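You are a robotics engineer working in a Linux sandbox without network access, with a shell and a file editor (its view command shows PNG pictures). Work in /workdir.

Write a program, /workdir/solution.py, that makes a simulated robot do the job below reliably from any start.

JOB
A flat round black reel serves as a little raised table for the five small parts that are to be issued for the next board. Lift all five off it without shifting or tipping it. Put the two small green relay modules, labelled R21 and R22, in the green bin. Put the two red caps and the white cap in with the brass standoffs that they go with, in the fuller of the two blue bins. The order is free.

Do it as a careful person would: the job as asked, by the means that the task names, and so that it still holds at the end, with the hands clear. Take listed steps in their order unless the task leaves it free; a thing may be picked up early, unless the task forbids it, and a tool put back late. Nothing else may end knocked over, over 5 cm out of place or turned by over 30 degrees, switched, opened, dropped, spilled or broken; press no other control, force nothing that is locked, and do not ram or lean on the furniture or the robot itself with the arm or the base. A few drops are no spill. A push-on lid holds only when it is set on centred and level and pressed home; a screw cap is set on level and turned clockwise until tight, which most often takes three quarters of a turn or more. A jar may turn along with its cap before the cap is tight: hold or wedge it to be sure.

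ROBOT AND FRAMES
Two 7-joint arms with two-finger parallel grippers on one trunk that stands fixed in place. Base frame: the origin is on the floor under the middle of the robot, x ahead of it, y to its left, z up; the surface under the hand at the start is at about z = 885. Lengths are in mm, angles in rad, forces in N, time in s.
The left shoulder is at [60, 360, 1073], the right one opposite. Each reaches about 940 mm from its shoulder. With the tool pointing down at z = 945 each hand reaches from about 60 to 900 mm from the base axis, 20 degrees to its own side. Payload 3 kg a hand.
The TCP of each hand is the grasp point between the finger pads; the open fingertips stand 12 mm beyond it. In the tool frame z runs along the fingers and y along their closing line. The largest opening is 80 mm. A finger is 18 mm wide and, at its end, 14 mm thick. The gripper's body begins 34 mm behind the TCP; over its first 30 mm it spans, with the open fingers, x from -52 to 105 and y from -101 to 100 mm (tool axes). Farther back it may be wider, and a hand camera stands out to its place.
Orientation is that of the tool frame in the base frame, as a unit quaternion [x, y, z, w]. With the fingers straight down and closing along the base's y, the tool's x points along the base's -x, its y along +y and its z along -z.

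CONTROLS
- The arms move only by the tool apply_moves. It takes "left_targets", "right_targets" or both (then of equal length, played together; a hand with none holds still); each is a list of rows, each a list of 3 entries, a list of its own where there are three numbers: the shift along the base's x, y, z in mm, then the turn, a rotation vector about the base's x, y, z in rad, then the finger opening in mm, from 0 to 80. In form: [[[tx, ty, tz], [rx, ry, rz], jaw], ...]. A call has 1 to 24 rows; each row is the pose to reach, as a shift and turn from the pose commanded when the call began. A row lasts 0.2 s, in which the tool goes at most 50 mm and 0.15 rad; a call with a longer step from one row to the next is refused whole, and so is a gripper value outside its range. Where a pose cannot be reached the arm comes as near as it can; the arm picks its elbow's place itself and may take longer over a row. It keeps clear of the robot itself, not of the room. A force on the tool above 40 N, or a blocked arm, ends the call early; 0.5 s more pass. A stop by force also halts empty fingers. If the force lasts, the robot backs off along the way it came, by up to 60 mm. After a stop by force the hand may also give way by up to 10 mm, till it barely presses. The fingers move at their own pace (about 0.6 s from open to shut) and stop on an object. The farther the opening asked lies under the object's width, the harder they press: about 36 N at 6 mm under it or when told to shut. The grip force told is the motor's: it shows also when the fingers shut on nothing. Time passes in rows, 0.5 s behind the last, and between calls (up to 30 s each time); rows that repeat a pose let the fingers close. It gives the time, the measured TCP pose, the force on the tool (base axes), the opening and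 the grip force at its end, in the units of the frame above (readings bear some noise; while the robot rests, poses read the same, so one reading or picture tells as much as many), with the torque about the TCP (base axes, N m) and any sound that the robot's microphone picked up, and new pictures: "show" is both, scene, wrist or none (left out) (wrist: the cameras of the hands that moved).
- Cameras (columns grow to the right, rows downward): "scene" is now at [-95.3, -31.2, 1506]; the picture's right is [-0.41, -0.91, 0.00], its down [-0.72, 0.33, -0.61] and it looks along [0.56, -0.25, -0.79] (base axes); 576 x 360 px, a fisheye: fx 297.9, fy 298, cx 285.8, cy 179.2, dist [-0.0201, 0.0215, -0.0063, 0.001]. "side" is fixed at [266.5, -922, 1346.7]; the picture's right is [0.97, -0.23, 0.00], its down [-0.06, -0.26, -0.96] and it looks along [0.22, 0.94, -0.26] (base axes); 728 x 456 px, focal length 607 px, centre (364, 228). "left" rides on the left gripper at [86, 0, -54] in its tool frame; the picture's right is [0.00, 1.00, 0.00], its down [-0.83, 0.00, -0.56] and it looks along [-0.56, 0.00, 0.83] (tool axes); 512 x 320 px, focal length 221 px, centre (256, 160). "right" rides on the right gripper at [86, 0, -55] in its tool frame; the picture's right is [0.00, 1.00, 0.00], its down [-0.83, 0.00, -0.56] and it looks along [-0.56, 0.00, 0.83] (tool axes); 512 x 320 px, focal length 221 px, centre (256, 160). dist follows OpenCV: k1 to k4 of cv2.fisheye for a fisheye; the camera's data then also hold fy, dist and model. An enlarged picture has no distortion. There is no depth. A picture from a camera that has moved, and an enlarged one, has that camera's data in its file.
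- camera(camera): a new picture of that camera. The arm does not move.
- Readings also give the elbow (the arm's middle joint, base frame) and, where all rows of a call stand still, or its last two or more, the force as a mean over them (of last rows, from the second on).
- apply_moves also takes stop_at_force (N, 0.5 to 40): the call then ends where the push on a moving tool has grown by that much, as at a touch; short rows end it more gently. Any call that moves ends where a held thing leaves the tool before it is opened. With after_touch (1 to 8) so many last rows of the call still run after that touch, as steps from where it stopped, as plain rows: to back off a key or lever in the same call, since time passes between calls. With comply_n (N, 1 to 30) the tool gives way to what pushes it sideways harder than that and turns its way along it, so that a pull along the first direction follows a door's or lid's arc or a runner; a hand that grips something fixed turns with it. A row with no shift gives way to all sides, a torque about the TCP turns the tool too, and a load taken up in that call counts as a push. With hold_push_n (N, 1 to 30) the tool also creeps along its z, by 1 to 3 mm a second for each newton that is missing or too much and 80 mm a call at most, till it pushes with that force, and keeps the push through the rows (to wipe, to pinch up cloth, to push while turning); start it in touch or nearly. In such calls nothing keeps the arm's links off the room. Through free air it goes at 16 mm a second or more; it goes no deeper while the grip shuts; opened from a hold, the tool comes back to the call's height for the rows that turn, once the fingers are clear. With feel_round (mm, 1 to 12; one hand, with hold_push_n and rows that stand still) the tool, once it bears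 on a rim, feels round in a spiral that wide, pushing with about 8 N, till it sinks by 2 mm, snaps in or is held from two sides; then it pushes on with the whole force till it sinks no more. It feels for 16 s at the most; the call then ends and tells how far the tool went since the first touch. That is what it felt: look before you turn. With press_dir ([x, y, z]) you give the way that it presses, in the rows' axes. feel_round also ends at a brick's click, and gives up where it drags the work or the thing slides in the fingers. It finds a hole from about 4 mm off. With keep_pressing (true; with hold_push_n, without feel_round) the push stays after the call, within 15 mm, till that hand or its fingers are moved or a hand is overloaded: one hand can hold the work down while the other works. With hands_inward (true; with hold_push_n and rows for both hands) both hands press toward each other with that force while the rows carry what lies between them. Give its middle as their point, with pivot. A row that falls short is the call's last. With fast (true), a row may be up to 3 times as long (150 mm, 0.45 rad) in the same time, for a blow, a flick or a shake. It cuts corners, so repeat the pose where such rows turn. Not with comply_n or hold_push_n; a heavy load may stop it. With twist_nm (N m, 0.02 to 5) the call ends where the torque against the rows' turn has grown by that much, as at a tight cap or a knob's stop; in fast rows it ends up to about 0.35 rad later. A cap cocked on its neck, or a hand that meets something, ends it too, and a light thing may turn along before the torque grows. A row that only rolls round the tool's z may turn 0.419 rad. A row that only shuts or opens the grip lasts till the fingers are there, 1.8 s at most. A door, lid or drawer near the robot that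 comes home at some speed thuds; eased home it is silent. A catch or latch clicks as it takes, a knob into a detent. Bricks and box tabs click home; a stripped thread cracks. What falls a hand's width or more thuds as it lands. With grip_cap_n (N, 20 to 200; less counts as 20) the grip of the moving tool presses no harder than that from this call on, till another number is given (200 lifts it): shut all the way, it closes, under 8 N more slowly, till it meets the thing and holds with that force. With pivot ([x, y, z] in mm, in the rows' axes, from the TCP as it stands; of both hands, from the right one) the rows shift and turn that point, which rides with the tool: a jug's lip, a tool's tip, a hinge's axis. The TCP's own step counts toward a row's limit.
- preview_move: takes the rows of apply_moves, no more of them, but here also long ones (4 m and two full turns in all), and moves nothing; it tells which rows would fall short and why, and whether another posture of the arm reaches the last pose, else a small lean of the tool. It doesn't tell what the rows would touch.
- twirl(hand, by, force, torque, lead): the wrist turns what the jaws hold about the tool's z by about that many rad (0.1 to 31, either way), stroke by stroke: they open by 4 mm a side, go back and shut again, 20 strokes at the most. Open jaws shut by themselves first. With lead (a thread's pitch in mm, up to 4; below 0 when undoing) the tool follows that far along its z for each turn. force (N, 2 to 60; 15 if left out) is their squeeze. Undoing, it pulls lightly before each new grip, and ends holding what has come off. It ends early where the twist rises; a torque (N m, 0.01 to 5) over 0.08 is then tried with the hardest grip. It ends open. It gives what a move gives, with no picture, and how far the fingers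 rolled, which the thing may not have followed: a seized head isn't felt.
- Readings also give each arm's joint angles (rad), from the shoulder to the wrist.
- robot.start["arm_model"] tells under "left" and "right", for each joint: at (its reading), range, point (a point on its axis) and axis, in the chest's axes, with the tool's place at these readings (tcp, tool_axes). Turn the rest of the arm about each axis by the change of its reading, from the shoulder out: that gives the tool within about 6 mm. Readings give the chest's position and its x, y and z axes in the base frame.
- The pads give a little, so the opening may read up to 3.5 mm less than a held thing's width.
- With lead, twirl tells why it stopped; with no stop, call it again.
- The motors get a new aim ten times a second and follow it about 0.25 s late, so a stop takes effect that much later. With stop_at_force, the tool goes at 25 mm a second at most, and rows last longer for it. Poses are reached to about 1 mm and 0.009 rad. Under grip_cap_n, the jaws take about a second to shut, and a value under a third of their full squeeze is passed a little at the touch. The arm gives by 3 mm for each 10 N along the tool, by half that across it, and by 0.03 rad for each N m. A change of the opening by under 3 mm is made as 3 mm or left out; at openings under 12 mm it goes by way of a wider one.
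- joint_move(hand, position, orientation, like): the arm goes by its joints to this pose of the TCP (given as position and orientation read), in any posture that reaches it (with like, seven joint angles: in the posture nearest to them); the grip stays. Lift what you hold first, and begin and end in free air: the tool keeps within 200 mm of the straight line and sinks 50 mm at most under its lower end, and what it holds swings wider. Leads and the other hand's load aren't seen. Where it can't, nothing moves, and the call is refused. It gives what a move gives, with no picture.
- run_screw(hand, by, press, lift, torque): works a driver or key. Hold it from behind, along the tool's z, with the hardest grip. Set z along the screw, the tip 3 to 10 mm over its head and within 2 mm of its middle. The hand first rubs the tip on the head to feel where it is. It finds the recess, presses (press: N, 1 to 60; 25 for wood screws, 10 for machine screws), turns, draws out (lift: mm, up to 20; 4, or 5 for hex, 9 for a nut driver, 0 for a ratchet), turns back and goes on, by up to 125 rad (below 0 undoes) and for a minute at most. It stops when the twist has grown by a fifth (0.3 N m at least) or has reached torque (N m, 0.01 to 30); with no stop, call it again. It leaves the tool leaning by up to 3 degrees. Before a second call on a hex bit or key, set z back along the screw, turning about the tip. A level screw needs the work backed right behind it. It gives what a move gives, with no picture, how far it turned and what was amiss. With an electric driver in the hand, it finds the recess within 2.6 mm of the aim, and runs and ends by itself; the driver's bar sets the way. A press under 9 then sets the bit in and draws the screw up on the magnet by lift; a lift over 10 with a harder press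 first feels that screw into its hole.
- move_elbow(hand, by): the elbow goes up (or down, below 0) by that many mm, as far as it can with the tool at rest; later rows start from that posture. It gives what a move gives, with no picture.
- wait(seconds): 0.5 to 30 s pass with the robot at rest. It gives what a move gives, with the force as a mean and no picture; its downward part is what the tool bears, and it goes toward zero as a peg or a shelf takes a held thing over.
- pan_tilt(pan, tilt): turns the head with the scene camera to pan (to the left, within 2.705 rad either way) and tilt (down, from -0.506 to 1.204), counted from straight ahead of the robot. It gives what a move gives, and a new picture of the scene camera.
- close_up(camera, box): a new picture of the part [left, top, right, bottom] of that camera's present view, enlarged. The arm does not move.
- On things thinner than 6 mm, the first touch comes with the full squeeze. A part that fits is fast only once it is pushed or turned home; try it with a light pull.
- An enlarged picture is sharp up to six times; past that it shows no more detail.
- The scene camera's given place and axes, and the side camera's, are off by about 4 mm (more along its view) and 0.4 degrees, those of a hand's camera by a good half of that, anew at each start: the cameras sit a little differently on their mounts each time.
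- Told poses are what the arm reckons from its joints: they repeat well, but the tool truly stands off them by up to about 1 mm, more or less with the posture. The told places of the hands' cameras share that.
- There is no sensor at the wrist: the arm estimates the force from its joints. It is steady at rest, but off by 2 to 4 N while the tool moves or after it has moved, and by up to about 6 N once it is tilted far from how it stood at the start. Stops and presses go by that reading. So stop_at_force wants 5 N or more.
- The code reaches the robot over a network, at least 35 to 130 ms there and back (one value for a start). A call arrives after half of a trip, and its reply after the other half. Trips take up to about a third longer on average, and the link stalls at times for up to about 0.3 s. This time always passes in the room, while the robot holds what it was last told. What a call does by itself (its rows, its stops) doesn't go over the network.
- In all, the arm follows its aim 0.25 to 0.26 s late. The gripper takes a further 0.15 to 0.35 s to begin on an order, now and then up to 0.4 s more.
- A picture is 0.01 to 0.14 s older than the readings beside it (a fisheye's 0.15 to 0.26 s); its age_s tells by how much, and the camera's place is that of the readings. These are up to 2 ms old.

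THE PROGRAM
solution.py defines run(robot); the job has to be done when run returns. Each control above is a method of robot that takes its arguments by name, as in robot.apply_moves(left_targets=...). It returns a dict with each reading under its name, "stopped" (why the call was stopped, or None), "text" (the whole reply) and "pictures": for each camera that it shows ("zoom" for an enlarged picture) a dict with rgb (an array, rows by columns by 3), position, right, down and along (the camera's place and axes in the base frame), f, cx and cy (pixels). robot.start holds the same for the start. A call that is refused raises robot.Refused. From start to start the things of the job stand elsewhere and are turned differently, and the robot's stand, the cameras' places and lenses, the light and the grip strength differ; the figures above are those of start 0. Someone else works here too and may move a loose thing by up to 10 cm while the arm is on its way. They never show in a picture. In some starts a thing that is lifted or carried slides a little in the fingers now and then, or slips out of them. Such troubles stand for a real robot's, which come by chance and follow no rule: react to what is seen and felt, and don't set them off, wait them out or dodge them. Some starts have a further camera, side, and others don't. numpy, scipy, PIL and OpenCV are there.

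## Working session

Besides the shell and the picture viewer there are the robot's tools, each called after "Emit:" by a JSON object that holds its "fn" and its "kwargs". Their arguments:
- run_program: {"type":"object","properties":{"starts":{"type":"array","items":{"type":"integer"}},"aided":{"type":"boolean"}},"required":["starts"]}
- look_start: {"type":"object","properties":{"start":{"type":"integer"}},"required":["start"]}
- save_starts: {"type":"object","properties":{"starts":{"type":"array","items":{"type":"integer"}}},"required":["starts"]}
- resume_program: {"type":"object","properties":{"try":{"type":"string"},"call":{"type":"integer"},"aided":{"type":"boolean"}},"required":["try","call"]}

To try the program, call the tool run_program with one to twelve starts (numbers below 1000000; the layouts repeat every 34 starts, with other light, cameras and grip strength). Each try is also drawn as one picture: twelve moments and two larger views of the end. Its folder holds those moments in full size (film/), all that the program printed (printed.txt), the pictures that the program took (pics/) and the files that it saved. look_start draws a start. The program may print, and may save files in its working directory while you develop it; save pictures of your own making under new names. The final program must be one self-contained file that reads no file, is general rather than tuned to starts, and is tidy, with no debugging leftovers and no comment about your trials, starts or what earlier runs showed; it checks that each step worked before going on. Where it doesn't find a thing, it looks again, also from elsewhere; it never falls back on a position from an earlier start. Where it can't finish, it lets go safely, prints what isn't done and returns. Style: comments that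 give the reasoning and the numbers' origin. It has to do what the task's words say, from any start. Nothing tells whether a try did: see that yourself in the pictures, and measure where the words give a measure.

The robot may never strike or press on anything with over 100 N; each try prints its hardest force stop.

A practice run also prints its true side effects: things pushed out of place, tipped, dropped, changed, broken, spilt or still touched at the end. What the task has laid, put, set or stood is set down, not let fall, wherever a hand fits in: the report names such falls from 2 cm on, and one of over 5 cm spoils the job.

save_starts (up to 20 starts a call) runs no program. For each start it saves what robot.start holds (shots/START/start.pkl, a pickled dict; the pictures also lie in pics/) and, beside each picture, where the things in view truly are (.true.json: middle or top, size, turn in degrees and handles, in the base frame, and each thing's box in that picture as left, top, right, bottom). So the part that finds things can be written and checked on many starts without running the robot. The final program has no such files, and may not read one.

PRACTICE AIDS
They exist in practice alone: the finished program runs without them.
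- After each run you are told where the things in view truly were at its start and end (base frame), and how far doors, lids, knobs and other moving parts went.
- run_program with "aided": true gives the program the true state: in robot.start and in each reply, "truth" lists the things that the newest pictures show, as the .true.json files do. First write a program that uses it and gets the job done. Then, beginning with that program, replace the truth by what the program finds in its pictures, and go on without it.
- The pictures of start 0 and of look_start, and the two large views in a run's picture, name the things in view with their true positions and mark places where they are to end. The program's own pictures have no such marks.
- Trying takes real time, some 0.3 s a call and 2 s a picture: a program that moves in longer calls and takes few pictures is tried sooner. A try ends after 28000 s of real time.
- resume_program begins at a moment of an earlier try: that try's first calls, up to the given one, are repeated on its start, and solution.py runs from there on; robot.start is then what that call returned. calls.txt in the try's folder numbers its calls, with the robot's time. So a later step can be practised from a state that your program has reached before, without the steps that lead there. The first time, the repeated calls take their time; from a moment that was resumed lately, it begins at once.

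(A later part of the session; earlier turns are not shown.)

Emit:
{"fn": "run_program", "kwargs": {"starts": [14,7,4,5,8,9,10,11,12,13], "aided": true}}

```text
start 14: the program ran to its end; ended at 131 s after 79 calls; force stops 0; side effects: none; picture: runs/010_start14/film.png
truly, at the start (base frame, mm): relay module middle [405.0, -3.0, 977.0], turned -90.0 degrees; green pass bin top [382.0, 88.0, 888.0], turned 178.0 degrees; relay module middle [405.0, -97.0, 977.0], turned -90.0 degrees; red dust cap middle [325.0, 10.0, 974.0], turned -90.0 degrees; main standoff bin top [861.0, -64.0, 916.0], turned -90.0 degrees; white dust cap middle [300.0, -50.0, 974.0], turned -90.0 degrees; red dust cap middle [325.0, -110.0, 974.0], turned -90.0 degrees; component reel middle [370.0, -50.0, 958.0], turned -90.0 degrees; amber standoff driver middle [573.0, -220.0, 913.0], turned 180.0 degrees; front left spare board standoff middle [634.0, -453.0, 917.0], turned to 0.0 degrees (shut 0.0, open 1440.0); left edge near spare board standoff middle [726.0, -392.0, 914.0], turned to 1440.0 degrees (shut 0.0, open 1440.0); second row left spare board standoff middle [684.0, -448.0, 914.0], turned to 1440.0 degrees (shut 0.0, open 1440.0); left edge far spare board standoff middle [767.0, -392.0, 914.0], turned to 1440.0 degrees (shut 0.0, open 1440.0); third row left spare board standoff middle [734.0, -450.0, 914.0], turned to 1440.0 degrees (shut 0.0, open 1440.0); driver spindle middle [555.0, -106.0, 916.0], slid to -0.0 (shut 0.0, open 8.0); second row middle spare board standoff middle [661.0, -536.0, 914.0], turned to 1440.0 degrees (shut 0.0, open 1440.0)
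truly, at the end (base frame, mm): relay module middle [423.0, 86.0, 900.0], turned -92.0 degrees; green pass bin top [382.0, 90.0, 888.0], turned 179.0 degrees; relay module middle [367.0, 89.0, 900.0], turned 89.0 degrees; red dust cap middle [831.0, -112.0, 934.0], turned -59.0 degrees; main standoff bin top [861.0, -67.0, 916.0], turned -89.0 degrees; white dust cap middle [838.0, -87.0, 940.0], turned -72.0 degrees; red dust cap middle [850.0, -42.0, 938.0], turned -31.0 degrees; component reel middle [371.0, -49.0, 958.0], turned -90.0 degrees; green pass bin middle [380.0, 90.0, 907.0], turned 179.0 degrees; flux cleaner pot middle [370.0, -50.0, 918.0], turned -90.0 degrees; hexagon socket middle [555.0, -81.0, 916.0], turned to 0.0 degrees (shut 0.0, open 360.0); steel screw middle [614.0, 41.0, 891.0], turned -53.0 degrees; steel screw middle [613.0, 5.0, 891.0], turned -41.0 degrees; freshly soldered board middle [590.0, 250.0, 890.0], turned -90.0 degrees; driver spindle middle [555.0, -106.0, 916.0], slid to -0.0 (shut 0.0, open 8.0); steel screw middle [635.0, 41.0, 891.0], turned -29.0 degrees
truly, parts that move: front left spare board standoff turns from 0 (shut) to 1440 (open) degrees: 0 at the start, 0 to 0 on the way, 0 at the end; left edge near spare board standoff turns from 0 (shut) to 1440 (open) degrees: 1440 at the start, 1440 to 1440 on the way, 1440 at the end; second row left spare board standoff turns from 0 (shut) to 1440 (open) degrees: 1440 at the start, 1440 to 1440 on the way, 1440 at the end; left edge far spare board standoff turns from 0 (shut) to 1440 (open) degrees: 1440 at the start, 1440 to 1440 on the way, 1440 at the end; third row left spare board standoff turns from 0 (shut) to 1440 (open) degrees: 1440 at the start, 1440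 to 1440 on the way, 1440 at the end; driver spindle slides from 0 (shut) to 8 (open) mm: -0 at the start, -0 to -0 on the way, -0 at the end; second row middle spare board standoff turns from 0 (shut) to 1440 (open) degrees: 1440 at the start, 1440 to 1440 on the way, 1440 at the end; front right spare board standoff turns from 0 (shut) to 1440 (open) degrees: 0 at the start, 0 to 0 on the way, 0 at the end

start 7: the program ran to its end; ended at 119 s after 79 calls; force stops 0; side effects: none; picture: runs/010_start7/film.png
truly, at the start (base frame, mm): relay module middle [355.0, -3.0, 977.0], turned -90.0 degrees; green pass bin top [287.0, 384.0, 888.0], turned 91.0 degrees; relay module middle [355.0, -97.0, 977.0], turned -90.0 degrees; red dust cap middle [275.0, 10.0, 974.0], turned -90.0 degrees; main standoff bin top [811.0, -64.0, 916.0], turned -90.0 degrees; white dust cap middle [250.0, -50.0, 974.0], turned -90.0 degrees; red dust cap middle [275.0, -110.0, 974.0], turned -90.0 degrees; component reel middle [320.0, -50.0, 958.0], turned -90.0 degrees; bowl controller plug middle [836.0, 440.0, 1100.0], turned -90.0 degrees; freshly soldered board middle [540.0, 250.0, 890.0], turned -90.0 degrees; bowl controller cord middle [810.0, 465.0, 1027.0]; feed rate dial middle [691.0, 442.0, 928.0], turned to -45.0 degrees (shut -45.0, open 45.0); bowl feeder switch middle [695.0, 500.0, 927.0], turned to -12.0 degrees (shut -12.0, open 12.0); driver spindle middle [505.0, -106.0, 916.0], slid to -0.0 (shut 0.0, open 8.0); amber standoff driver middle [523.0, -220.0, 913.0], turned 180.0 degrees; hexagon socket middle [505.0, -81.0, 916.0], turned to 0.0 degrees (shut 0.0, open 360.0)
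truly, at the end (base frame, mm): relay module middle [289.0, 343.0, 900.0], turned -179.0 degrees; green pass bin top [287.0, 384.0, 888.0], turned 91.0 degrees; relay module middle [287.0, 401.0, 900.0], turned -179.0 degrees; red dust cap middle [784.0, -114.0, 934.0], turned -58.0 degrees; main standoff bin top [811.0, -68.0, 916.0], turned -89.0 degrees; white dust cap middle [787.0, -95.0, 939.0], turned -56.0 degrees; red dust cap middle [825.0, -28.0, 930.0], turned -128.0 degrees; component reel middle [320.0, -50.0, 958.0], turned -90.0 degrees; green pass bin middle [287.0, 385.0, 907.0], turned 91.0 degrees; antistatic brush middle [490.0, 480.0, 902.0], turned -80.0 degrees; freshly soldered board middle [540.0, 250.0, 890.0], turned -90.0 degrees; route card middle [470.0, 700.0, 886.0], turned -90.0 degrees; ink pad middle [590.0, 610.0, 893.0], turned -90.0 degrees; conveyor main switch middle [691.0, 620.0, 975.0], turned to 45.0 degrees (shut -45.0, open 45.0); grey screw dish middle [423.0, 20.0, 892.0], turned -90.0 degrees; feed rate dial middle [691.0, 442.0, 928.0], turned to -45.0 degrees (shut -45.0, open 45.0)
truly, parts that move: feed rate dial turns from -45 (shut) to 45 (open) degrees: -45 at the start, -45 to -45 on the way, -45 at the end; bowl feeder switch turns from -12 (shut) to 12 (open) degrees: -12 at the start, -12 to -12 on the way, -12 at the end; driver spindle slides from 0 (shut) to 8 (open) mm: -0 at the start, -0 to -0 on the way, -0 at the end; hexagon socket turns from 0 (shut) to 360 (open) degrees: 0 at the start, 0 to 0 on the way, 0 at the end; front left spare board standoff turns from 0 (shut) to 1440 (open) degrees: 0 at the start, 0 to 0 on the way, 0 at the end; second row left spare board standoff turns from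 0 (shut) to 1440 (open) degrees: 1440 at the start, 1440 to 1440 on the way, 1440 at the end; second row middle spare board standoff turns from 0 (shut) to 1440 (open) degrees: 1440 at the start, 1440 to 1440 on the way, 1440 at the end; front right spare board standoff turns from 0 (shut) to 1440 (open) degrees: 0 at the start, 0 to 0 on the way, 0 at the end

start 4: the program ran to its end; ended at 115 s after 76 calls; force stops 0; side effects: none; picture: runs/010_start4/film.png
truly, at the start (base frame, mm): relay module middle [405.0, -53.0, 977.0], turned -90.0 degrees; green pass bin top [305.0, 128.0, 888.0], turned 18.0 degrees; relay module middle [405.0, -147.0, 977.0], turned -90.0 degrees; red dust cap middle [325.0, -40.0, 974.0], turned -90.0 degrees; main standoff bin top [861.0, -114.0, 916.0], turned -90.0 degrees; white dust cap middle [300.0, -100.0, 974.0], turned -90.0 degrees; red dust cap middle [325.0, -160.0, 974.0], turned -90.0 degrees; component reel middle [370.0, -100.0, 958.0], turned -90.0 degrees; amber standoff driver middle [573.0, -270.0, 913.0], turned -180.0 degrees; driver spindle middle [555.0, -155.0, 916.0], slid to -0.0 (shut 0.0, open 8.0); hexagon socket middle [555.0, -131.0, 916.0], turned to 0.0 degrees (shut 0.0, open 360.0); front left spare board standoff middle [634.0, -503.0, 917.0], turned to 0.0 degrees (shut 0.0, open 1440.0); left edge near spare board standoff middle [726.0, -442.0, 914.0], turned to 1440.0 degrees (shut 0.0, open 1440.0); second row left spare board standoff middle [684.0, -498.0, 914.0], turned to 1440.0 degrees (shut 0.0, open 1440.0); left edge far spare board standoff middle [767.0, -442.0, 914.0], turned to 1440.0 degrees (shut 0.0, open 1440.0); brass standoff middle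 [746.0, -144.0, 919.0], turned -30.0 degrees
truly, at the end (base frame, mm): relay module middle [347.0, 141.0, 900.0], turned -71.0 degrees; green pass bin top [313.0, 130.0, 888.0], turned 18.0 degrees; relay module middle [296.0, 126.0, 900.0], turned -72.0 degrees; red dust cap middle [833.0, -164.0, 934.0], turned -73.0 degrees; main standoff bin top [860.0, -118.0, 916.0], turned -88.0 degrees; white dust cap middle [839.0, -140.0, 939.0], turned -48.0 degrees; red dust cap middle [839.0, -100.0, 945.0], turned -66.0 degrees; component reel middle [370.0, -100.0, 958.0], turned -90.0 degrees; green pass bin middle [315.0, 131.0, 907.0], turned 18.0 degrees; flux cleaner pot middle [370.0, -100.0, 918.0], turned -90.0 degrees; freshly soldered board middle [590.0, 200.0, 890.0], turned -90.0 degrees; steel screw middle [595.0, -45.0, 891.0], turned -41.0 degrees; hexagon socket middle [555.0, -131.0, 916.0], turned to 0.0 degrees (shut 0.0, open 360.0); grey screw dish middle [619.0, -30.0, 892.0], turned -90.0 degrees; steel screw middle [616.0, -45.0, 891.0], turned -17.0 degrees; driver spindle middle [555.0, -155.0, 916.0], slid to -0.0 (shut 0.0, open 8.0)
truly, parts that move: driver spindle slides from 0 (shut) to 8 (open) mm: -0 at the start, -0 to -0 on the way, -0 at the end; hexagon socket turns from 0 (shut) to 360 (open) degrees: 0 at the start, 0 to 0 on the way, 0 at the end; front left spare board standoff turns from 0 (shut) to 1440 (open) degrees: 0 at the start, 0 to 0 on the way, 0 at the end; left edge near spare board standoff turns from 0 (shut) to 1440 (open) degrees: 1440 at the start, 1440 to 1440 on the way, 1440 at the end; second row left spare board standoff turns from 0 (shut) to 1440 (open) degrees: 1440 at the start, 1440 to 1440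 on the way, 1440 at the end; left edge far spare board standoff turns from 0 (shut) to 1440 (open) degrees: 1440 at the start, 1440 to 1440 on the way, 1440 at the end

start 5: the program ran to its end; ended at 115 s after 76 calls; force stops 0; side effects: none; picture: runs/010_start5/film.png
truly, at the start (base frame, mm): relay module middle [355.0, -103.0, 977.0], turned -90.0 degrees; green pass bin top [303.0, 156.0, 888.0], turned 173.0 degrees; relay module middle [355.0, -197.0, 977.0], turned -90.0 degrees; red dust cap middle [275.0, -90.0, 974.0], turned -90.0 degrees; main standoff bin top [811.0, -164.0, 916.0], turned -90.0 degrees; white dust cap middle [250.0, -150.0, 974.0], turned -90.0 degrees; red dust cap middle [275.0, -210.0, 974.0], turned -90.0 degrees; component reel middle [320.0, -150.0, 958.0], turned -90.0 degrees; front left spare board standoff middle [584.0, -553.0, 917.0], turned to 0.0 degrees (shut 0.0, open 1440.0); amber standoff driver middle [523.0, -320.0, 913.0], turned -180.0 degrees; second row left spare board standoff middle [634.0, -548.0, 914.0], turned to 1440.0 degrees (shut 0.0, open 1440.0); left edge near spare board standoff middle [676.0, -492.0, 914.0], turned to 1440.0 degrees (shut 0.0, open 1440.0); second row middle spare board standoff middle [611.0, -636.0, 914.0], turned to 1440.0 degrees (shut 0.0, open 1440.0); third row left spare board standoff middle [684.0, -550.0, 914.0], turned to 1440.0 degrees (shut 0.0, open 1440.0); left edge far spare board standoff middle [717.0, -492.0, 914.0], turned to 1440.0 degrees (shut 0.0, open 1440.0); front right spare board standoff middle [581.0, -707.0, 917.0], turned to 0.0 degrees (shut 0.0, open 1440.0)
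truly, at the end (base frame, mm): relay module middle [258.0, 162.0, 900.0], turned -98.0 degrees; green pass bin top [298.0, 156.0, 888.0], turned 172.0 degrees; relay module middle [312.0, 154.0, 900.0], turned -98.0 degrees; red dust cap middle [784.0, -216.0, 934.0], turned -90.0 degrees; main standoff bin top [810.0, -168.0, 916.0], turned -89.0 degrees; white dust cap middle [788.0, -185.0, 941.0], turned -77.0 degrees; red dust cap middle [788.0, -147.0, 941.0], turned -44.0 degrees; component reel middle [320.0, -150.0, 958.0], turned -90.0 degrees; green pass bin middle [296.0, 156.0, 907.0], turned 172.0 degrees; freshly soldered board middle [540.0, 150.0, 890.0], turned -90.0 degrees; steel screw middle [474.0, -59.0, 891.0], turned -29.0 degrees; steel screw middle [496.0, -59.0, 891.0], turned -5.0 degrees; grey screw dish middle [476.0, -80.0, 892.0], turned -90.0 degrees; steel screw middle [473.0, -95.0, 891.0], turned -17.0 degrees; antistatic brush middle [490.0, 380.0, 902.0], turned -80.0 degrees; steel screw middle [495.0, -96.0, 891.0], turned 7.0 degrees
truly, parts that move: front left spare board standoff turns from 0 (shut) to 1440 (open) degrees: 0 at the start, 0 to 0 on the way, 0 at the end; second row left spare board standoff turns from 0 (shut) to 1440 (open) degrees: 1440 at the start, 1440 to 1440 on the way, 1440 at the end; left edge near spare board standoff turns from 0 (shut) to 1440 (open) degrees: 1440 at the start, 1440 to 1440 on the way, 1440 at the end; second row middle spare board standoff turns from 0 (shut) to 1440 (open) degrees: 1440 at the start, 1440 to 1440 on the way, 1440 at the end; third row left spare board standoff turns from 0 (shut) to 1440 (open) degrees: 1440 at the start, 1440 to 1440 on the way, 1440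 at the end; left edge far spare board standoff turns from 0 (shut) to 1440 (open) degrees: 1440 at the start, 1440 to 1440 on the way, 1440 at the end; front right spare board standoff turns from 0 (shut) to 1440 (open) degrees: 0 at the start, 0 to 0 on the way, 0 at the end; driver spindle slides from 0 (shut) to 8 (open) mm: -0 at the start, -0 to -0 on the way, -0 at the end

start 8: the program ran to its end; ended at 115 s after 76 calls; force stops 0; side effects: none; picture: runs/010_start8/film.png
truly, at the start (base frame, mm): relay module middle [355.0, -53.0, 977.0], turned -90.0 degrees; green pass bin top [257.0, 238.0, 888.0], turned -157.0 degrees; relay module middle [355.0, -147.0, 977.0], turned -90.0 degrees; red dust cap middle [275.0, -40.0, 974.0], turned -90.0 degrees; main standoff bin top [811.0, -114.0, 916.0], turned -90.0 degrees; white dust cap middle [250.0, -100.0, 974.0], turned -90.0 degrees; red dust cap middle [275.0, -160.0, 974.0], turned -90.0 degrees; component reel middle [320.0, -100.0, 958.0], turned -90.0 degrees; amber standoff driver middle [523.0, -270.0, 913.0], turned 180.0 degrees; left edge near spare board standoff middle [676.0, -442.0, 914.0], turned to 1440.0 degrees (shut 0.0, open 1440.0); left edge far spare board standoff middle [717.0, -442.0, 914.0], turned to 1440.0 degrees (shut 0.0, open 1440.0); front left spare board standoff middle [584.0, -503.0, 917.0], turned to 0.0 degrees (shut 0.0, open 1440.0); second row left spare board standoff middle [634.0, -498.0, 914.0], turned to 1440.0 degrees (shut 0.0, open 1440.0); third row left spare board standoff middle [684.0, -500.0, 914.0], turned to 1440.0 degrees (shut 0.0, open 1440.0); driver spindle middle [505.0, -156.0, 916.0], slid to -0.0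 (shut 0.0, open 8.0); brass standoff middle [664.0, -136.0, 923.0], turned -152.0 degrees
truly, at the end (base frame, mm): relay module middle [294.0, 254.0, 900.0], turned -67.0 degrees; green pass bin top [257.0, 238.0, 888.0], turned -157.0 degrees; relay module middle [241.0, 232.0, 900.0], turned -67.0 degrees; red dust cap middle [784.0, -164.0, 934.0], turned -68.0 degrees; main standoff bin top [811.0, -118.0, 916.0], turned -89.0 degrees; white dust cap middle [780.0, -144.0, 939.0], turned -59.0 degrees; red dust cap middle [785.0, -99.0, 945.0], turned -70.0 degrees; component reel middle [320.0, -100.0, 958.0], turned -90.0 degrees; green pass bin middle [256.0, 237.0, 907.0], turned -157.0 degrees; freshly soldered board middle [540.0, 200.0, 890.0], turned -90.0 degrees; steel screw middle [487.0, 35.0, 891.0], turned -53.0 degrees; antistatic brush middle [490.0, 430.0, 902.0], turned -80.0 degrees; flux cleaner pot middle [320.0, -100.0, 918.0], turned -90.0 degrees; steel screw middle [508.0, 35.0, 891.0], turned -29.0 degrees; steel screw middle [486.0, -1.0, 891.0], turned -41.0 degrees; grey screw dish middle [510.0, 14.0, 892.0], turned -90.0 degrees
truly, parts that move: left edge near spare board standoff turns from 0 (shut) to 1440 (open) degrees: 1440 at the start, 1440 to 1440 on the way, 1440 at the end; left edge far spare board standoff turns from 0 (shut) to 1440 (open) degrees: 1440 at the start, 1440 to 1440 on the way, 1440 at the end; front left spare board standoff turns from 0 (shut) to 1440 (open) degrees: 0 at the start, 0 to 0 on the way, 0 at the end; second row left spare board standoff turns from 0 (shut) to 1440 (open) degrees: 1440 at the start, 1440 to 1440 on the way, 1440 at the end; third row left spare board standoff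 turns from 0 (shut) to 1440 (open) degrees: 1440 at the start, 1440 to 1440 on the way, 1440 at the end; driver spindle slides from 0 (shut) to 8 (open) mm: -0 at the start, -0 to -0 on the way, -0 at the end; second row middle spare board standoff turns from 0 (shut) to 1440 (open) degrees: 1440 at the start, 1440 to 1440 on the way, 1440 at the end; hexagon socket turns from 0 (shut) to 360 (open) degrees: 0 at the start, 0 to 0 on the way, 0 at the end

start 9: the program ran to its end; ended at 118 s after 76 calls; force stops 0; side effects: none; picture: runs/010_start9/film.png
truly, at the start (base frame, mm): relay module middle [405.0, -53.0, 977.0], turned -90.0 degrees; green pass bin top [397.0, 265.0, 888.0], turned -172.0 degrees; relay module middle [405.0, -147.0, 977.0], turned -90.0 degrees; red dust cap middle [325.0, -40.0, 974.0], turned -90.0 degrees; main standoff bin top [861.0, -114.0, 916.0], turned -90.0 degrees; white dust cap middle [300.0, -100.0, 974.0], turned -90.0 degrees; red dust cap middle [325.0, -160.0, 974.0], turned -90.0 degrees; component reel middle [370.0, -100.0, 958.0], turned -90.0 degrees; amber standoff driver middle [573.0, -270.0, 913.0], turned -180.0 degrees; front left spare board standoff middle [634.0, -503.0, 917.0], turned to 0.0 degrees (shut 0.0, open 1440.0); left edge near spare board standoff middle [726.0, -442.0, 914.0], turned to 1440.0 degrees (shut 0.0, open 1440.0); second row left spare board standoff middle [684.0, -498.0, 914.0], turned to 1440.0 degrees (shut 0.0, open 1440.0); left edge far spare board standoff middle [767.0, -442.0, 914.0], turned to 1440.0 degrees (shut 0.0, open 1440.0); third row left spare board standoff middle [734.0, -500.0, 914.0], turned to 1440.0 degrees (shut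 0.0, open 1440.0); driver spindle middle [555.0, -155.0, 916.0], slid to -0.0 (shut 0.0, open 8.0); freshly soldered board middle [590.0, 200.0, 890.0], turned -90.0 degrees
truly, at the end (base frame, mm): relay module middle [437.0, 270.0, 900.0], turned -82.0 degrees; green pass bin top [397.0, 265.0, 888.0], turned -172.0 degrees; relay module middle [380.0, 264.0, 900.0], turned -83.0 degrees; red dust cap middle [828.0, -160.0, 934.0], turned -72.0 degrees; main standoff bin top [860.0, -117.0, 916.0], turned -89.0 degrees; white dust cap middle [837.0, -138.0, 939.0], turned -63.0 degrees; red dust cap middle [847.0, -90.0, 938.0], turned -26.0 degrees; component reel middle [370.0, -100.0, 958.0], turned -90.0 degrees; green pass bin middle [396.0, 265.0, 907.0], turned -172.0 degrees; freshly soldered board middle [590.0, 200.0, 890.0], turned -90.0 degrees; antistatic brush middle [540.0, 430.0, 902.0], turned -80.0 degrees; steel screw middle [501.0, -9.0, 891.0], turned -53.0 degrees; steel screw middle [522.0, -9.0, 891.0], turned -29.0 degrees; steel screw middle [544.0, -9.0, 891.0], turned -5.0 degrees; grey screw dish middle [524.0, -30.0, 892.0], turned -90.0 degrees; steel screw middle [500.0, -45.0, 891.0], turned -41.0 degrees
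truly, parts that move: front left spare board standoff turns from 0 (shut) to 1440 (open) degrees: 0 at the start, 0 to 0 on the way, 0 at the end; left edge near spare board standoff turns from 0 (shut) to 1440 (open) degrees: 1440 at the start, 1440 to 1440 on the way, 1440 at the end; second row left spare board standoff turns from 0 (shut) to 1440 (open) degrees: 1440 at the start, 1440 to 1440 on the way, 1440 at the end; left edge far spare board standoff turns from 0 (shut) to 1440 (open) degrees: 1440 at the start, 1440 to 1440 on the way, 1440 at the end; third row left spare board standoff turns from 0 (shut) to 1440 (open) degrees: 1440 at the start, 1440 to 1440 on the way, 1440 at the end; driver spindle slides from 0 (shut) to 8 (open) mm: -0 at the start, -0 to -0 on the way, -0 at the end; second row middle spare board standoff turns from 0 (shut) to 1440 (open) degrees: 1440 at the start, 1440 to 1440 on the way, 1440 at the end; hexagon socket turns from 0 (shut) to 360 (open) degrees: 0 at the start, 0 to 0 on the way, 0 at the end

start 10: the program ran to its end; ended at 113 s after 76 calls; force stops 0; side effects: none; picture: runs/010_start10/film.png
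truly, at the start (base frame, mm): relay module middle [405.0, -103.0, 977.0], turned -90.0 degrees; green pass bin top [402.0, 194.0, 888.0], turned 173.0 degrees; relay module middle [405.0, -197.0, 977.0], turned -90.0 degrees; red dust cap middle [325.0, -90.0, 974.0], turned -90.0 degrees; main standoff bin top [861.0, -164.0, 916.0], turned -90.0 degrees; white dust cap middle [300.0, -150.0, 974.0], turned -90.0 degrees; red dust cap middle [325.0, -210.0, 974.0], turned -90.0 degrees; component reel middle [370.0, -150.0, 958.0], turned -90.0 degrees; amber standoff driver middle [573.0, -320.0, 913.0], turned -180.0 degrees; front left spare board standoff middle [634.0, -553.0, 917.0], turned to 0.0 degrees (shut 0.0, open 1440.0); driver spindle middle [555.0, -205.0, 916.0], slid to -0.0 (shut 0.0, open 8.0); second row left spare board standoff middle [684.0, -548.0, 914.0], turned to 1440.0 degrees (shut 0.0, open 1440.0); hexagon socket middle [555.0, -181.0, 916.0], turned to 0.0 degrees (shut 0.0, open 360.0); green pass bin middle [401.0, 194.0, 907.0], turned 173.0 degrees; left edge near spare board standoff middle [726.0, -492.0, 914.0], turned to 1440.0 degrees (shut 0.0, open 1440.0); freshly soldered board middle [590.0, 150.0, 890.0], turned -90.0 degrees
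truly, at the end (base frame, mm): relay module middle [358.0, 199.0, 900.0], turned -97.0 degrees; green pass bin top [397.0, 194.0, 888.0], turned 173.0 degrees; relay module middle [418.0, 191.0, 900.0], turned -97.0 degrees; red dust cap middle [832.0, -213.0, 934.0], turned -68.0 degrees; main standoff bin top [860.0, -168.0, 916.0], turned -89.0 degrees; white dust cap middle [838.0, -192.0, 939.0], turned -90.0 degrees; red dust cap middle [839.0, -149.0, 945.0], turned -46.0 degrees; component reel middle [370.0, -150.0, 958.0], turned -90.0 degrees; green pass bin middle [396.0, 194.0, 907.0], turned 173.0 degrees; freshly soldered board middle [590.0, 150.0, 890.0], turned -90.0 degrees; antistatic brush middle [540.0, 380.0, 902.0], turned -80.0 degrees; steel screw middle [483.0, -59.0, 891.0], turned -53.0 degrees; grey screw dish middle [506.0, -80.0, 892.0], turned -90.0 degrees; steel screw middle [482.0, -95.0, 891.0], turned -41.0 degrees; steel screw middle [503.0, -95.0, 891.0], turned -17.0 degrees; steel screw middle [525.0, -96.0, 891.0], turned 7.0 degrees
truly, parts that move: front left spare board standoff turns from 0 (shut) to 1440 (open) degrees: 0 at the start, 0 to 0 on the way, 0 at the end; driver spindle slides from 0 (shut) to 8 (open) mm: -0 at the start, -0 to -0 on the way, -0 at the end; second row left spare board standoff turns from 0 (shut) to 1440 (open) degrees: 1440 at the start, 1440 to 1440 on the way, 1440 at the end; hexagon socket turns from 0 (shut) to 360 (open) degrees: 0 at the start, 0 to 0 on the way, 0 at the end; left edge near spare board standoff turns from 0 (shut) to 1440 (open) degrees: 1440 at the start, 1440 to 1440 on the way, 1440 at the end; third row left spare board standoff turns from 0 (shut) to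 1440 (open) degrees: 1440 at the start, 1440 to 1440 on the way, 1440 at the end; left edge far spare board standoff turns from 0 (shut) to 1440 (open) degrees: 1440 at the start, 1440 to 1440 on the way, 1440 at the end

start 11: the program ran to its end; ended at 125 s after 79 calls; force stops 0; side effects: none; picture: runs/010_start11/film.png
truly, at the start (base frame, mm): relay module middle [355.0, -53.0, 977.0], turned -90.0 degrees; green pass bin top [302.0, 62.0, 888.0], turned 178.0 degrees; relay module middle [355.0, -147.0, 977.0], turned -90.0 degrees; red dust cap middle [275.0, -40.0, 974.0], turned -90.0 degrees; main standoff bin top [811.0, -114.0, 916.0], turned -90.0 degrees; white dust cap middle [250.0, -100.0, 974.0], turned -90.0 degrees; red dust cap middle [275.0, -160.0, 974.0], turned -90.0 degrees; component reel middle [320.0, -100.0, 958.0], turned -90.0 degrees; front left spare board standoff middle [584.0, -503.0, 917.0], turned to 0.0 degrees (shut 0.0, open 1440.0); green pass bin middle [301.0, 62.0, 907.0], turned 178.0 degrees; second row left spare board standoff middle [634.0, -498.0, 914.0], turned to 1440.0 degrees (shut 0.0, open 1440.0); left edge near spare board standoff middle [676.0, -442.0, 914.0], turned to 1440.0 degrees (shut 0.0, open 1440.0); amber standoff driver middle [523.0, -270.0, 913.0], turned -180.0 degrees; third row left spare board standoff middle [684.0, -500.0, 914.0], turned to 1440.0 degrees (shut 0.0, open 1440.0); left edge far spare board standoff middle [717.0, -442.0, 914.0], turned to 1440.0 degrees (shut 0.0, open 1440.0); second row middle spare board standoff middle [611.0, -586.0, 914.0], turned to 1440.0 degrees (shut 0.0, open 1440.0)
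truly, at the end (base frame, mm): relay module middle [256.0, 64.0, 900.0], turned 88.0 degrees; green pass bin top [291.0, 64.0, 888.0], turned 179.0 degrees; relay module middle [308.0, 63.0, 900.0], turned 89.0 degrees; red dust cap middle [782.0, -164.0, 934.0], turned -65.0 degrees; main standoff bin top [810.0, -119.0, 916.0], turned -88.0 degrees; white dust cap middle [784.0, -137.0, 940.0], turned -80.0 degrees; red dust cap middle [779.0, -101.0, 942.0], turned -69.0 degrees; component reel middle [320.0, -100.0, 958.0], turned -90.0 degrees; green pass bin middle [289.0, 64.0, 907.0], turned 179.0 degrees; flux cleaner pot middle [320.0, -100.0, 918.0], turned -90.0 degrees; steel screw middle [454.0, -9.0, 891.0], turned -53.0 degrees; steel screw middle [475.0, -9.0, 891.0], turned -29.0 degrees; steel screw middle [453.0, -45.0, 891.0], turned -41.0 degrees; grey screw dish middle [477.0, -30.0, 892.0], turned -90.0 degrees; steel screw middle [474.0, -45.0, 891.0], turned -17.0 degrees; steel screw middle [497.0, -9.0, 891.0], turned -5.0 degrees
truly, parts that move: front left spare board standoff turns from 0 (shut) to 1440 (open) degrees: 0 at the start, 0 to 0 on the way, 0 at the end; second row left spare board standoff turns from 0 (shut) to 1440 (open) degrees: 1440 at the start, 1440 to 1440 on the way, 1440 at the end; left edge near spare board standoff turns from 0 (shut) to 1440 (open) degrees: 1440 at the start, 1440 to 1440 on the way, 1440 at the end; third row left spare board standoff turns from 0 (shut) to 1440 (open) degrees: 1440 at the start, 1440 to 1440 on the way, 1440 at the end; left edge far spare board standoff turns from 0 (shut) to 1440 (open) degrees: 1440 at the start, 1440 to 1440 on the way, 1440 at the end; second row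 middle spare board standoff turns from 0 (shut) to 1440 (open) degrees: 1440 at the start, 1440 to 1440 on the way, 1440 at the end; driver spindle slides from 0 (shut) to 8 (open) mm: -0 at the start, -0 to -0 on the way, -0 at the end; hexagon socket turns from 0 (shut) to 360 (open) degrees: 0 at the start, 0 to 0 on the way, 0 at the end

start 12: the program ran to its end; ended at 118 s after 76 calls; force stops 0; side effects: none; picture: runs/010_start12/film.png
truly, at the start (base frame, mm): relay module middle [455.0, -103.0, 977.0], turned -90.0 degrees; green pass bin top [413.0, 134.0, 888.0], turned 0.0 degrees; relay module middle [455.0, -197.0, 977.0], turned -90.0 degrees; red dust cap middle [375.0, -90.0, 974.0], turned -90.0 degrees; white dust cap middle [350.0, -150.0, 974.0], turned -90.0 degrees; red dust cap middle [375.0, -210.0, 974.0], turned -90.0 degrees; component reel middle [420.0, -150.0, 958.0], turned -90.0 degrees; amber standoff driver middle [623.0, -320.0, 913.0], turned -180.0 degrees; freshly soldered board middle [640.0, 150.0, 890.0], turned -90.0 degrees; green pass bin middle [415.0, 134.0, 907.0], turned 0.0 degrees; driver spindle middle [605.0, -205.0, 916.0], slid to -0.0 (shut 0.0, open 8.0); front left spare board standoff middle [684.0, -553.0, 917.0], turned to 0.0 degrees (shut 0.0, open 1440.0); hexagon socket middle [605.0, -181.0, 916.0], turned to 0.0 degrees (shut 0.0, open 360.0); left edge near spare board standoff middle [776.0, -492.0, 914.0], turned to 1440.0 degrees (shut 0.0, open 1440.0); second row left spare board standoff middle [734.0, -548.0, 914.0], turned to 1440.0 degrees (shut 0.0, open 1440.0); steel screw middle [642.0, -59.0, 891.0], turned -53.0 degrees
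truly, at the end (base frame, mm): relay module middle [371.0, 134.0, 900.0], turned -90.0 degrees; green pass bin top [413.0, 134.0, 888.0], turned 0.0 degrees; relay module middle [429.0, 135.0, 900.0], turned -90.0 degrees; red dust cap middle [884.0, -215.0, 934.0], turned -90.0 degrees; white dust cap middle [887.0, -186.0, 941.0], turned -70.0 degrees; red dust cap middle [899.0, -138.0, 939.0], turned -72.0 degrees; component reel middle [420.0, -150.0, 958.0], turned -90.0 degrees; green pass bin middle [415.0, 134.0, 907.0], turned 0.0 degrees; freshly soldered board middle [640.0, 150.0, 890.0], turned -90.0 degrees; flux cleaner pot middle [420.0, -150.0, 918.0], turned -90.0 degrees; antistatic brush middle [590.0, 380.0, 902.0], turned -80.0 degrees; steel screw middle [641.0, -95.0, 891.0], turned -41.0 degrees; grey screw dish middle [665.0, -80.0, 892.0], turned -90.0 degrees; steel screw middle [685.0, -59.0, 891.0], turned -5.0 degrees; steel screw middle [662.0, -95.0, 891.0], turned -17.0 degrees; steel screw middle [684.0, -96.0, 891.0], turned 7.0 degrees
truly, parts that move: driver spindle slides from 0 (shut) to 8 (open) mm: -0 at the start, -0 to -0 on the way, -0 at the end; front left spare board standoff turns from 0 (shut) to 1440 (open) degrees: 0 at the start, 0 to 0 on the way, 0 at the end; hexagon socket turns from 0 (shut) to 360 (open) degrees: 0 at the start, 0 to 0 on the way, 0 at the end; left edge near spare board standoff turns from 0 (shut) to 1440 (open) degrees: 1440 at the start, 1440 to 1440 on the way, 1440 at the end; second row left spare board standoff turns from 0 (shut) to 1440 (open) degrees: 1440 at the start, 1440 to 1440 on the way, 1440 at the end; left edge far spare board standoff turns from 0 (shut) to 1440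 (open) degrees: 1440 at the start, 1440 to 1440 on the way, 1440 at the end; third row left spare board standoff turns from 0 (shut) to 1440 (open) degrees: 1440 at the start, 1440 to 1440 on the way, 1440 at the end

start 13: the program ran to its end; ended at 114 s after 80 calls; force stops 0; side effects: none; picture: runs/010_start13/film.png
truly, at the start (base frame, mm): relay module middle [405.0, -53.0, 977.0], turned -90.0 degrees; green pass bin top [426.0, 147.0, 888.0], turned -110.0 degrees; relay module middle [405.0, -147.0, 977.0], turned -90.0 degrees; red dust cap middle [325.0, -40.0, 974.0], turned -90.0 degrees; main standoff bin top [861.0, -114.0, 916.0], turned -90.0 degrees; white dust cap middle [300.0, -100.0, 974.0], turned -90.0 degrees; red dust cap middle [325.0, -160.0, 974.0], turned -90.0 degrees; component reel middle [370.0, -100.0, 958.0], turned -90.0 degrees; amber standoff driver middle [573.0, -270.0, 913.0], turned -180.0 degrees; driver spindle middle [555.0, -155.0, 916.0], slid to -0.0 (shut 0.0, open 8.0); hexagon socket middle [555.0, -131.0, 916.0], turned to 0.0 degrees (shut 0.0, open 360.0); freshly soldered board middle [590.0, 200.0, 890.0], turned -90.0 degrees; flux cleaner pot middle [370.0, -100.0, 918.0], turned -90.0 degrees; bowl controller plug middle [886.0, 390.0, 1100.0], turned -90.0 degrees; steel screw middle [610.0, -9.0, 891.0], turned -5.0 degrees; steel screw middle [588.0, -9.0, 891.0], turned -29.0 degrees
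truly, at the end (base frame, mm): relay module middle [439.0, 185.0, 900.0], turned -20.0 degrees; green pass bin top [426.0, 147.0, 888.0], turned -110.0 degrees; relay module middle [420.0, 132.0, 900.0], turned -20.0 degrees; red dust cap middle [833.0, -164.0, 933.0], turned -65.0 degrees; main standoff bin top [861.0, -117.0, 916.0], turned -89.0 degrees; white dust cap middle [836.0, -140.0, 938.0], turned -89.0 degrees; red dust cap middle [846.0, -101.0, 940.0], turned -99.0 degrees; component reel middle [370.0, -100.0, 958.0], turned -90.0 degrees; green pass bin middle [426.0, 146.0, 907.0], turned -110.0 degrees; freshly soldered board middle [590.0, 200.0, 890.0], turned -90.0 degrees; steel screw middle [567.0, -9.0, 891.0], turned -53.0 degrees; steel screw middle [588.0, -9.0, 891.0], turned -29.0 degrees; steel screw middle [566.0, -45.0, 891.0], turned -41.0 degrees; flux cleaner pot middle [370.0, -100.0, 918.0], turned -90.0 degrees; grey screw dish middle [590.0, -30.0, 892.0], turned -90.0 degrees; steel screw middle [610.0, -9.0, 891.0], turned -5.0 degrees
truly, parts that move: driver spindle slides from 0 (shut) to 8 (open) mm: -0 at the start, -0 to -0 on the way, -0 at the end; hexagon socket turns from 0 (shut) to 360 (open) degrees: 0 at the start, 0 to 0 on the way, 0 at the end; front left spare board standoff turns from 0 (shut) to 1440 (open) degrees: 0 at the start, 0 to 0 on the way, 0 at the end; second row left spare board standoff turns from 0 (shut) to 1440 (open) degrees: 1440 at the start, 1440 to 1440 on the way, 1440 at the end
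```

```bash
cd /workdir; for s in 14 7 4 5 8 9 10 11 12 13; do echo "== $s"; grep '##' runs/010_start$s/log.txt | grep -v 'END\|force on the tool changed\|PLACED' | uniq | cut -c5-190 | grep -v 'INHAND.*dust cap \[.* [4567]\.\] .* 1[67]\.' | grep -v 'INHAND relay.* [3456]\.\] [0-9]* [012] '; done
```

```text
== 14
 plan left 0 -1.57 -1.61 -7
 plan left 2 -3.65 -1.59 13
== 7
 MOVED red dust cap [-45. -60.  16.] [-28.  -4.  16.] -90.0 -90.0 dz 60 clock 54.8
 plan right 2 1.57 0.02 201
 plan right 2 1.57 0.02 258
 SHORT 16.3 [1.194, 1.08, 0.367, 0.469, -0.321, 1.618, 1.342]
== 4
 plan right 2 1.57 1.88 32
 plan right 2 1.57 1.88 28
== 5
 plan right 2 1.57 1.45 106
 plan right 2 1.57 1.43 93
== 8
 plan right 2 1.57 1.97 147
 plan right 2 1.57 1.97 131
== 9
 plan right 2 1.57 1.71 168
 INHAND relay module [-14.   4.   7.] 180 4 14.3
 INHAND relay module [-14.   4.   6.] 180 3 14.3
 INHAND relay module [-14.   3.   9.] 180 8 14.3
 plan right 2 1.57 1.71 153
== 10
 plan right 2 1.57 1.45 139
 plan right 2 1.57 1.45 137
== 11
 plan right 2 1.57 4.68 47
 plan right 2 1.57 4.69 37
== 12
 plan right 2 1.57 1.57 77
 plan right 2 1.57 1.57 76
== 13
 MOVED red dust cap [-45.  60.  16.] [-50.  17.  16.] -90.0 -89.0 dz 45 clock 13.8
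 plan right 2 1.57 2.79 105
 plan right 2 1.57 2.79 48
 INHAND relay module [-14.   4.   5.] 180 3 14.1
 INHAND relay module [-15.   4.   6.] 180 3 14.1
```

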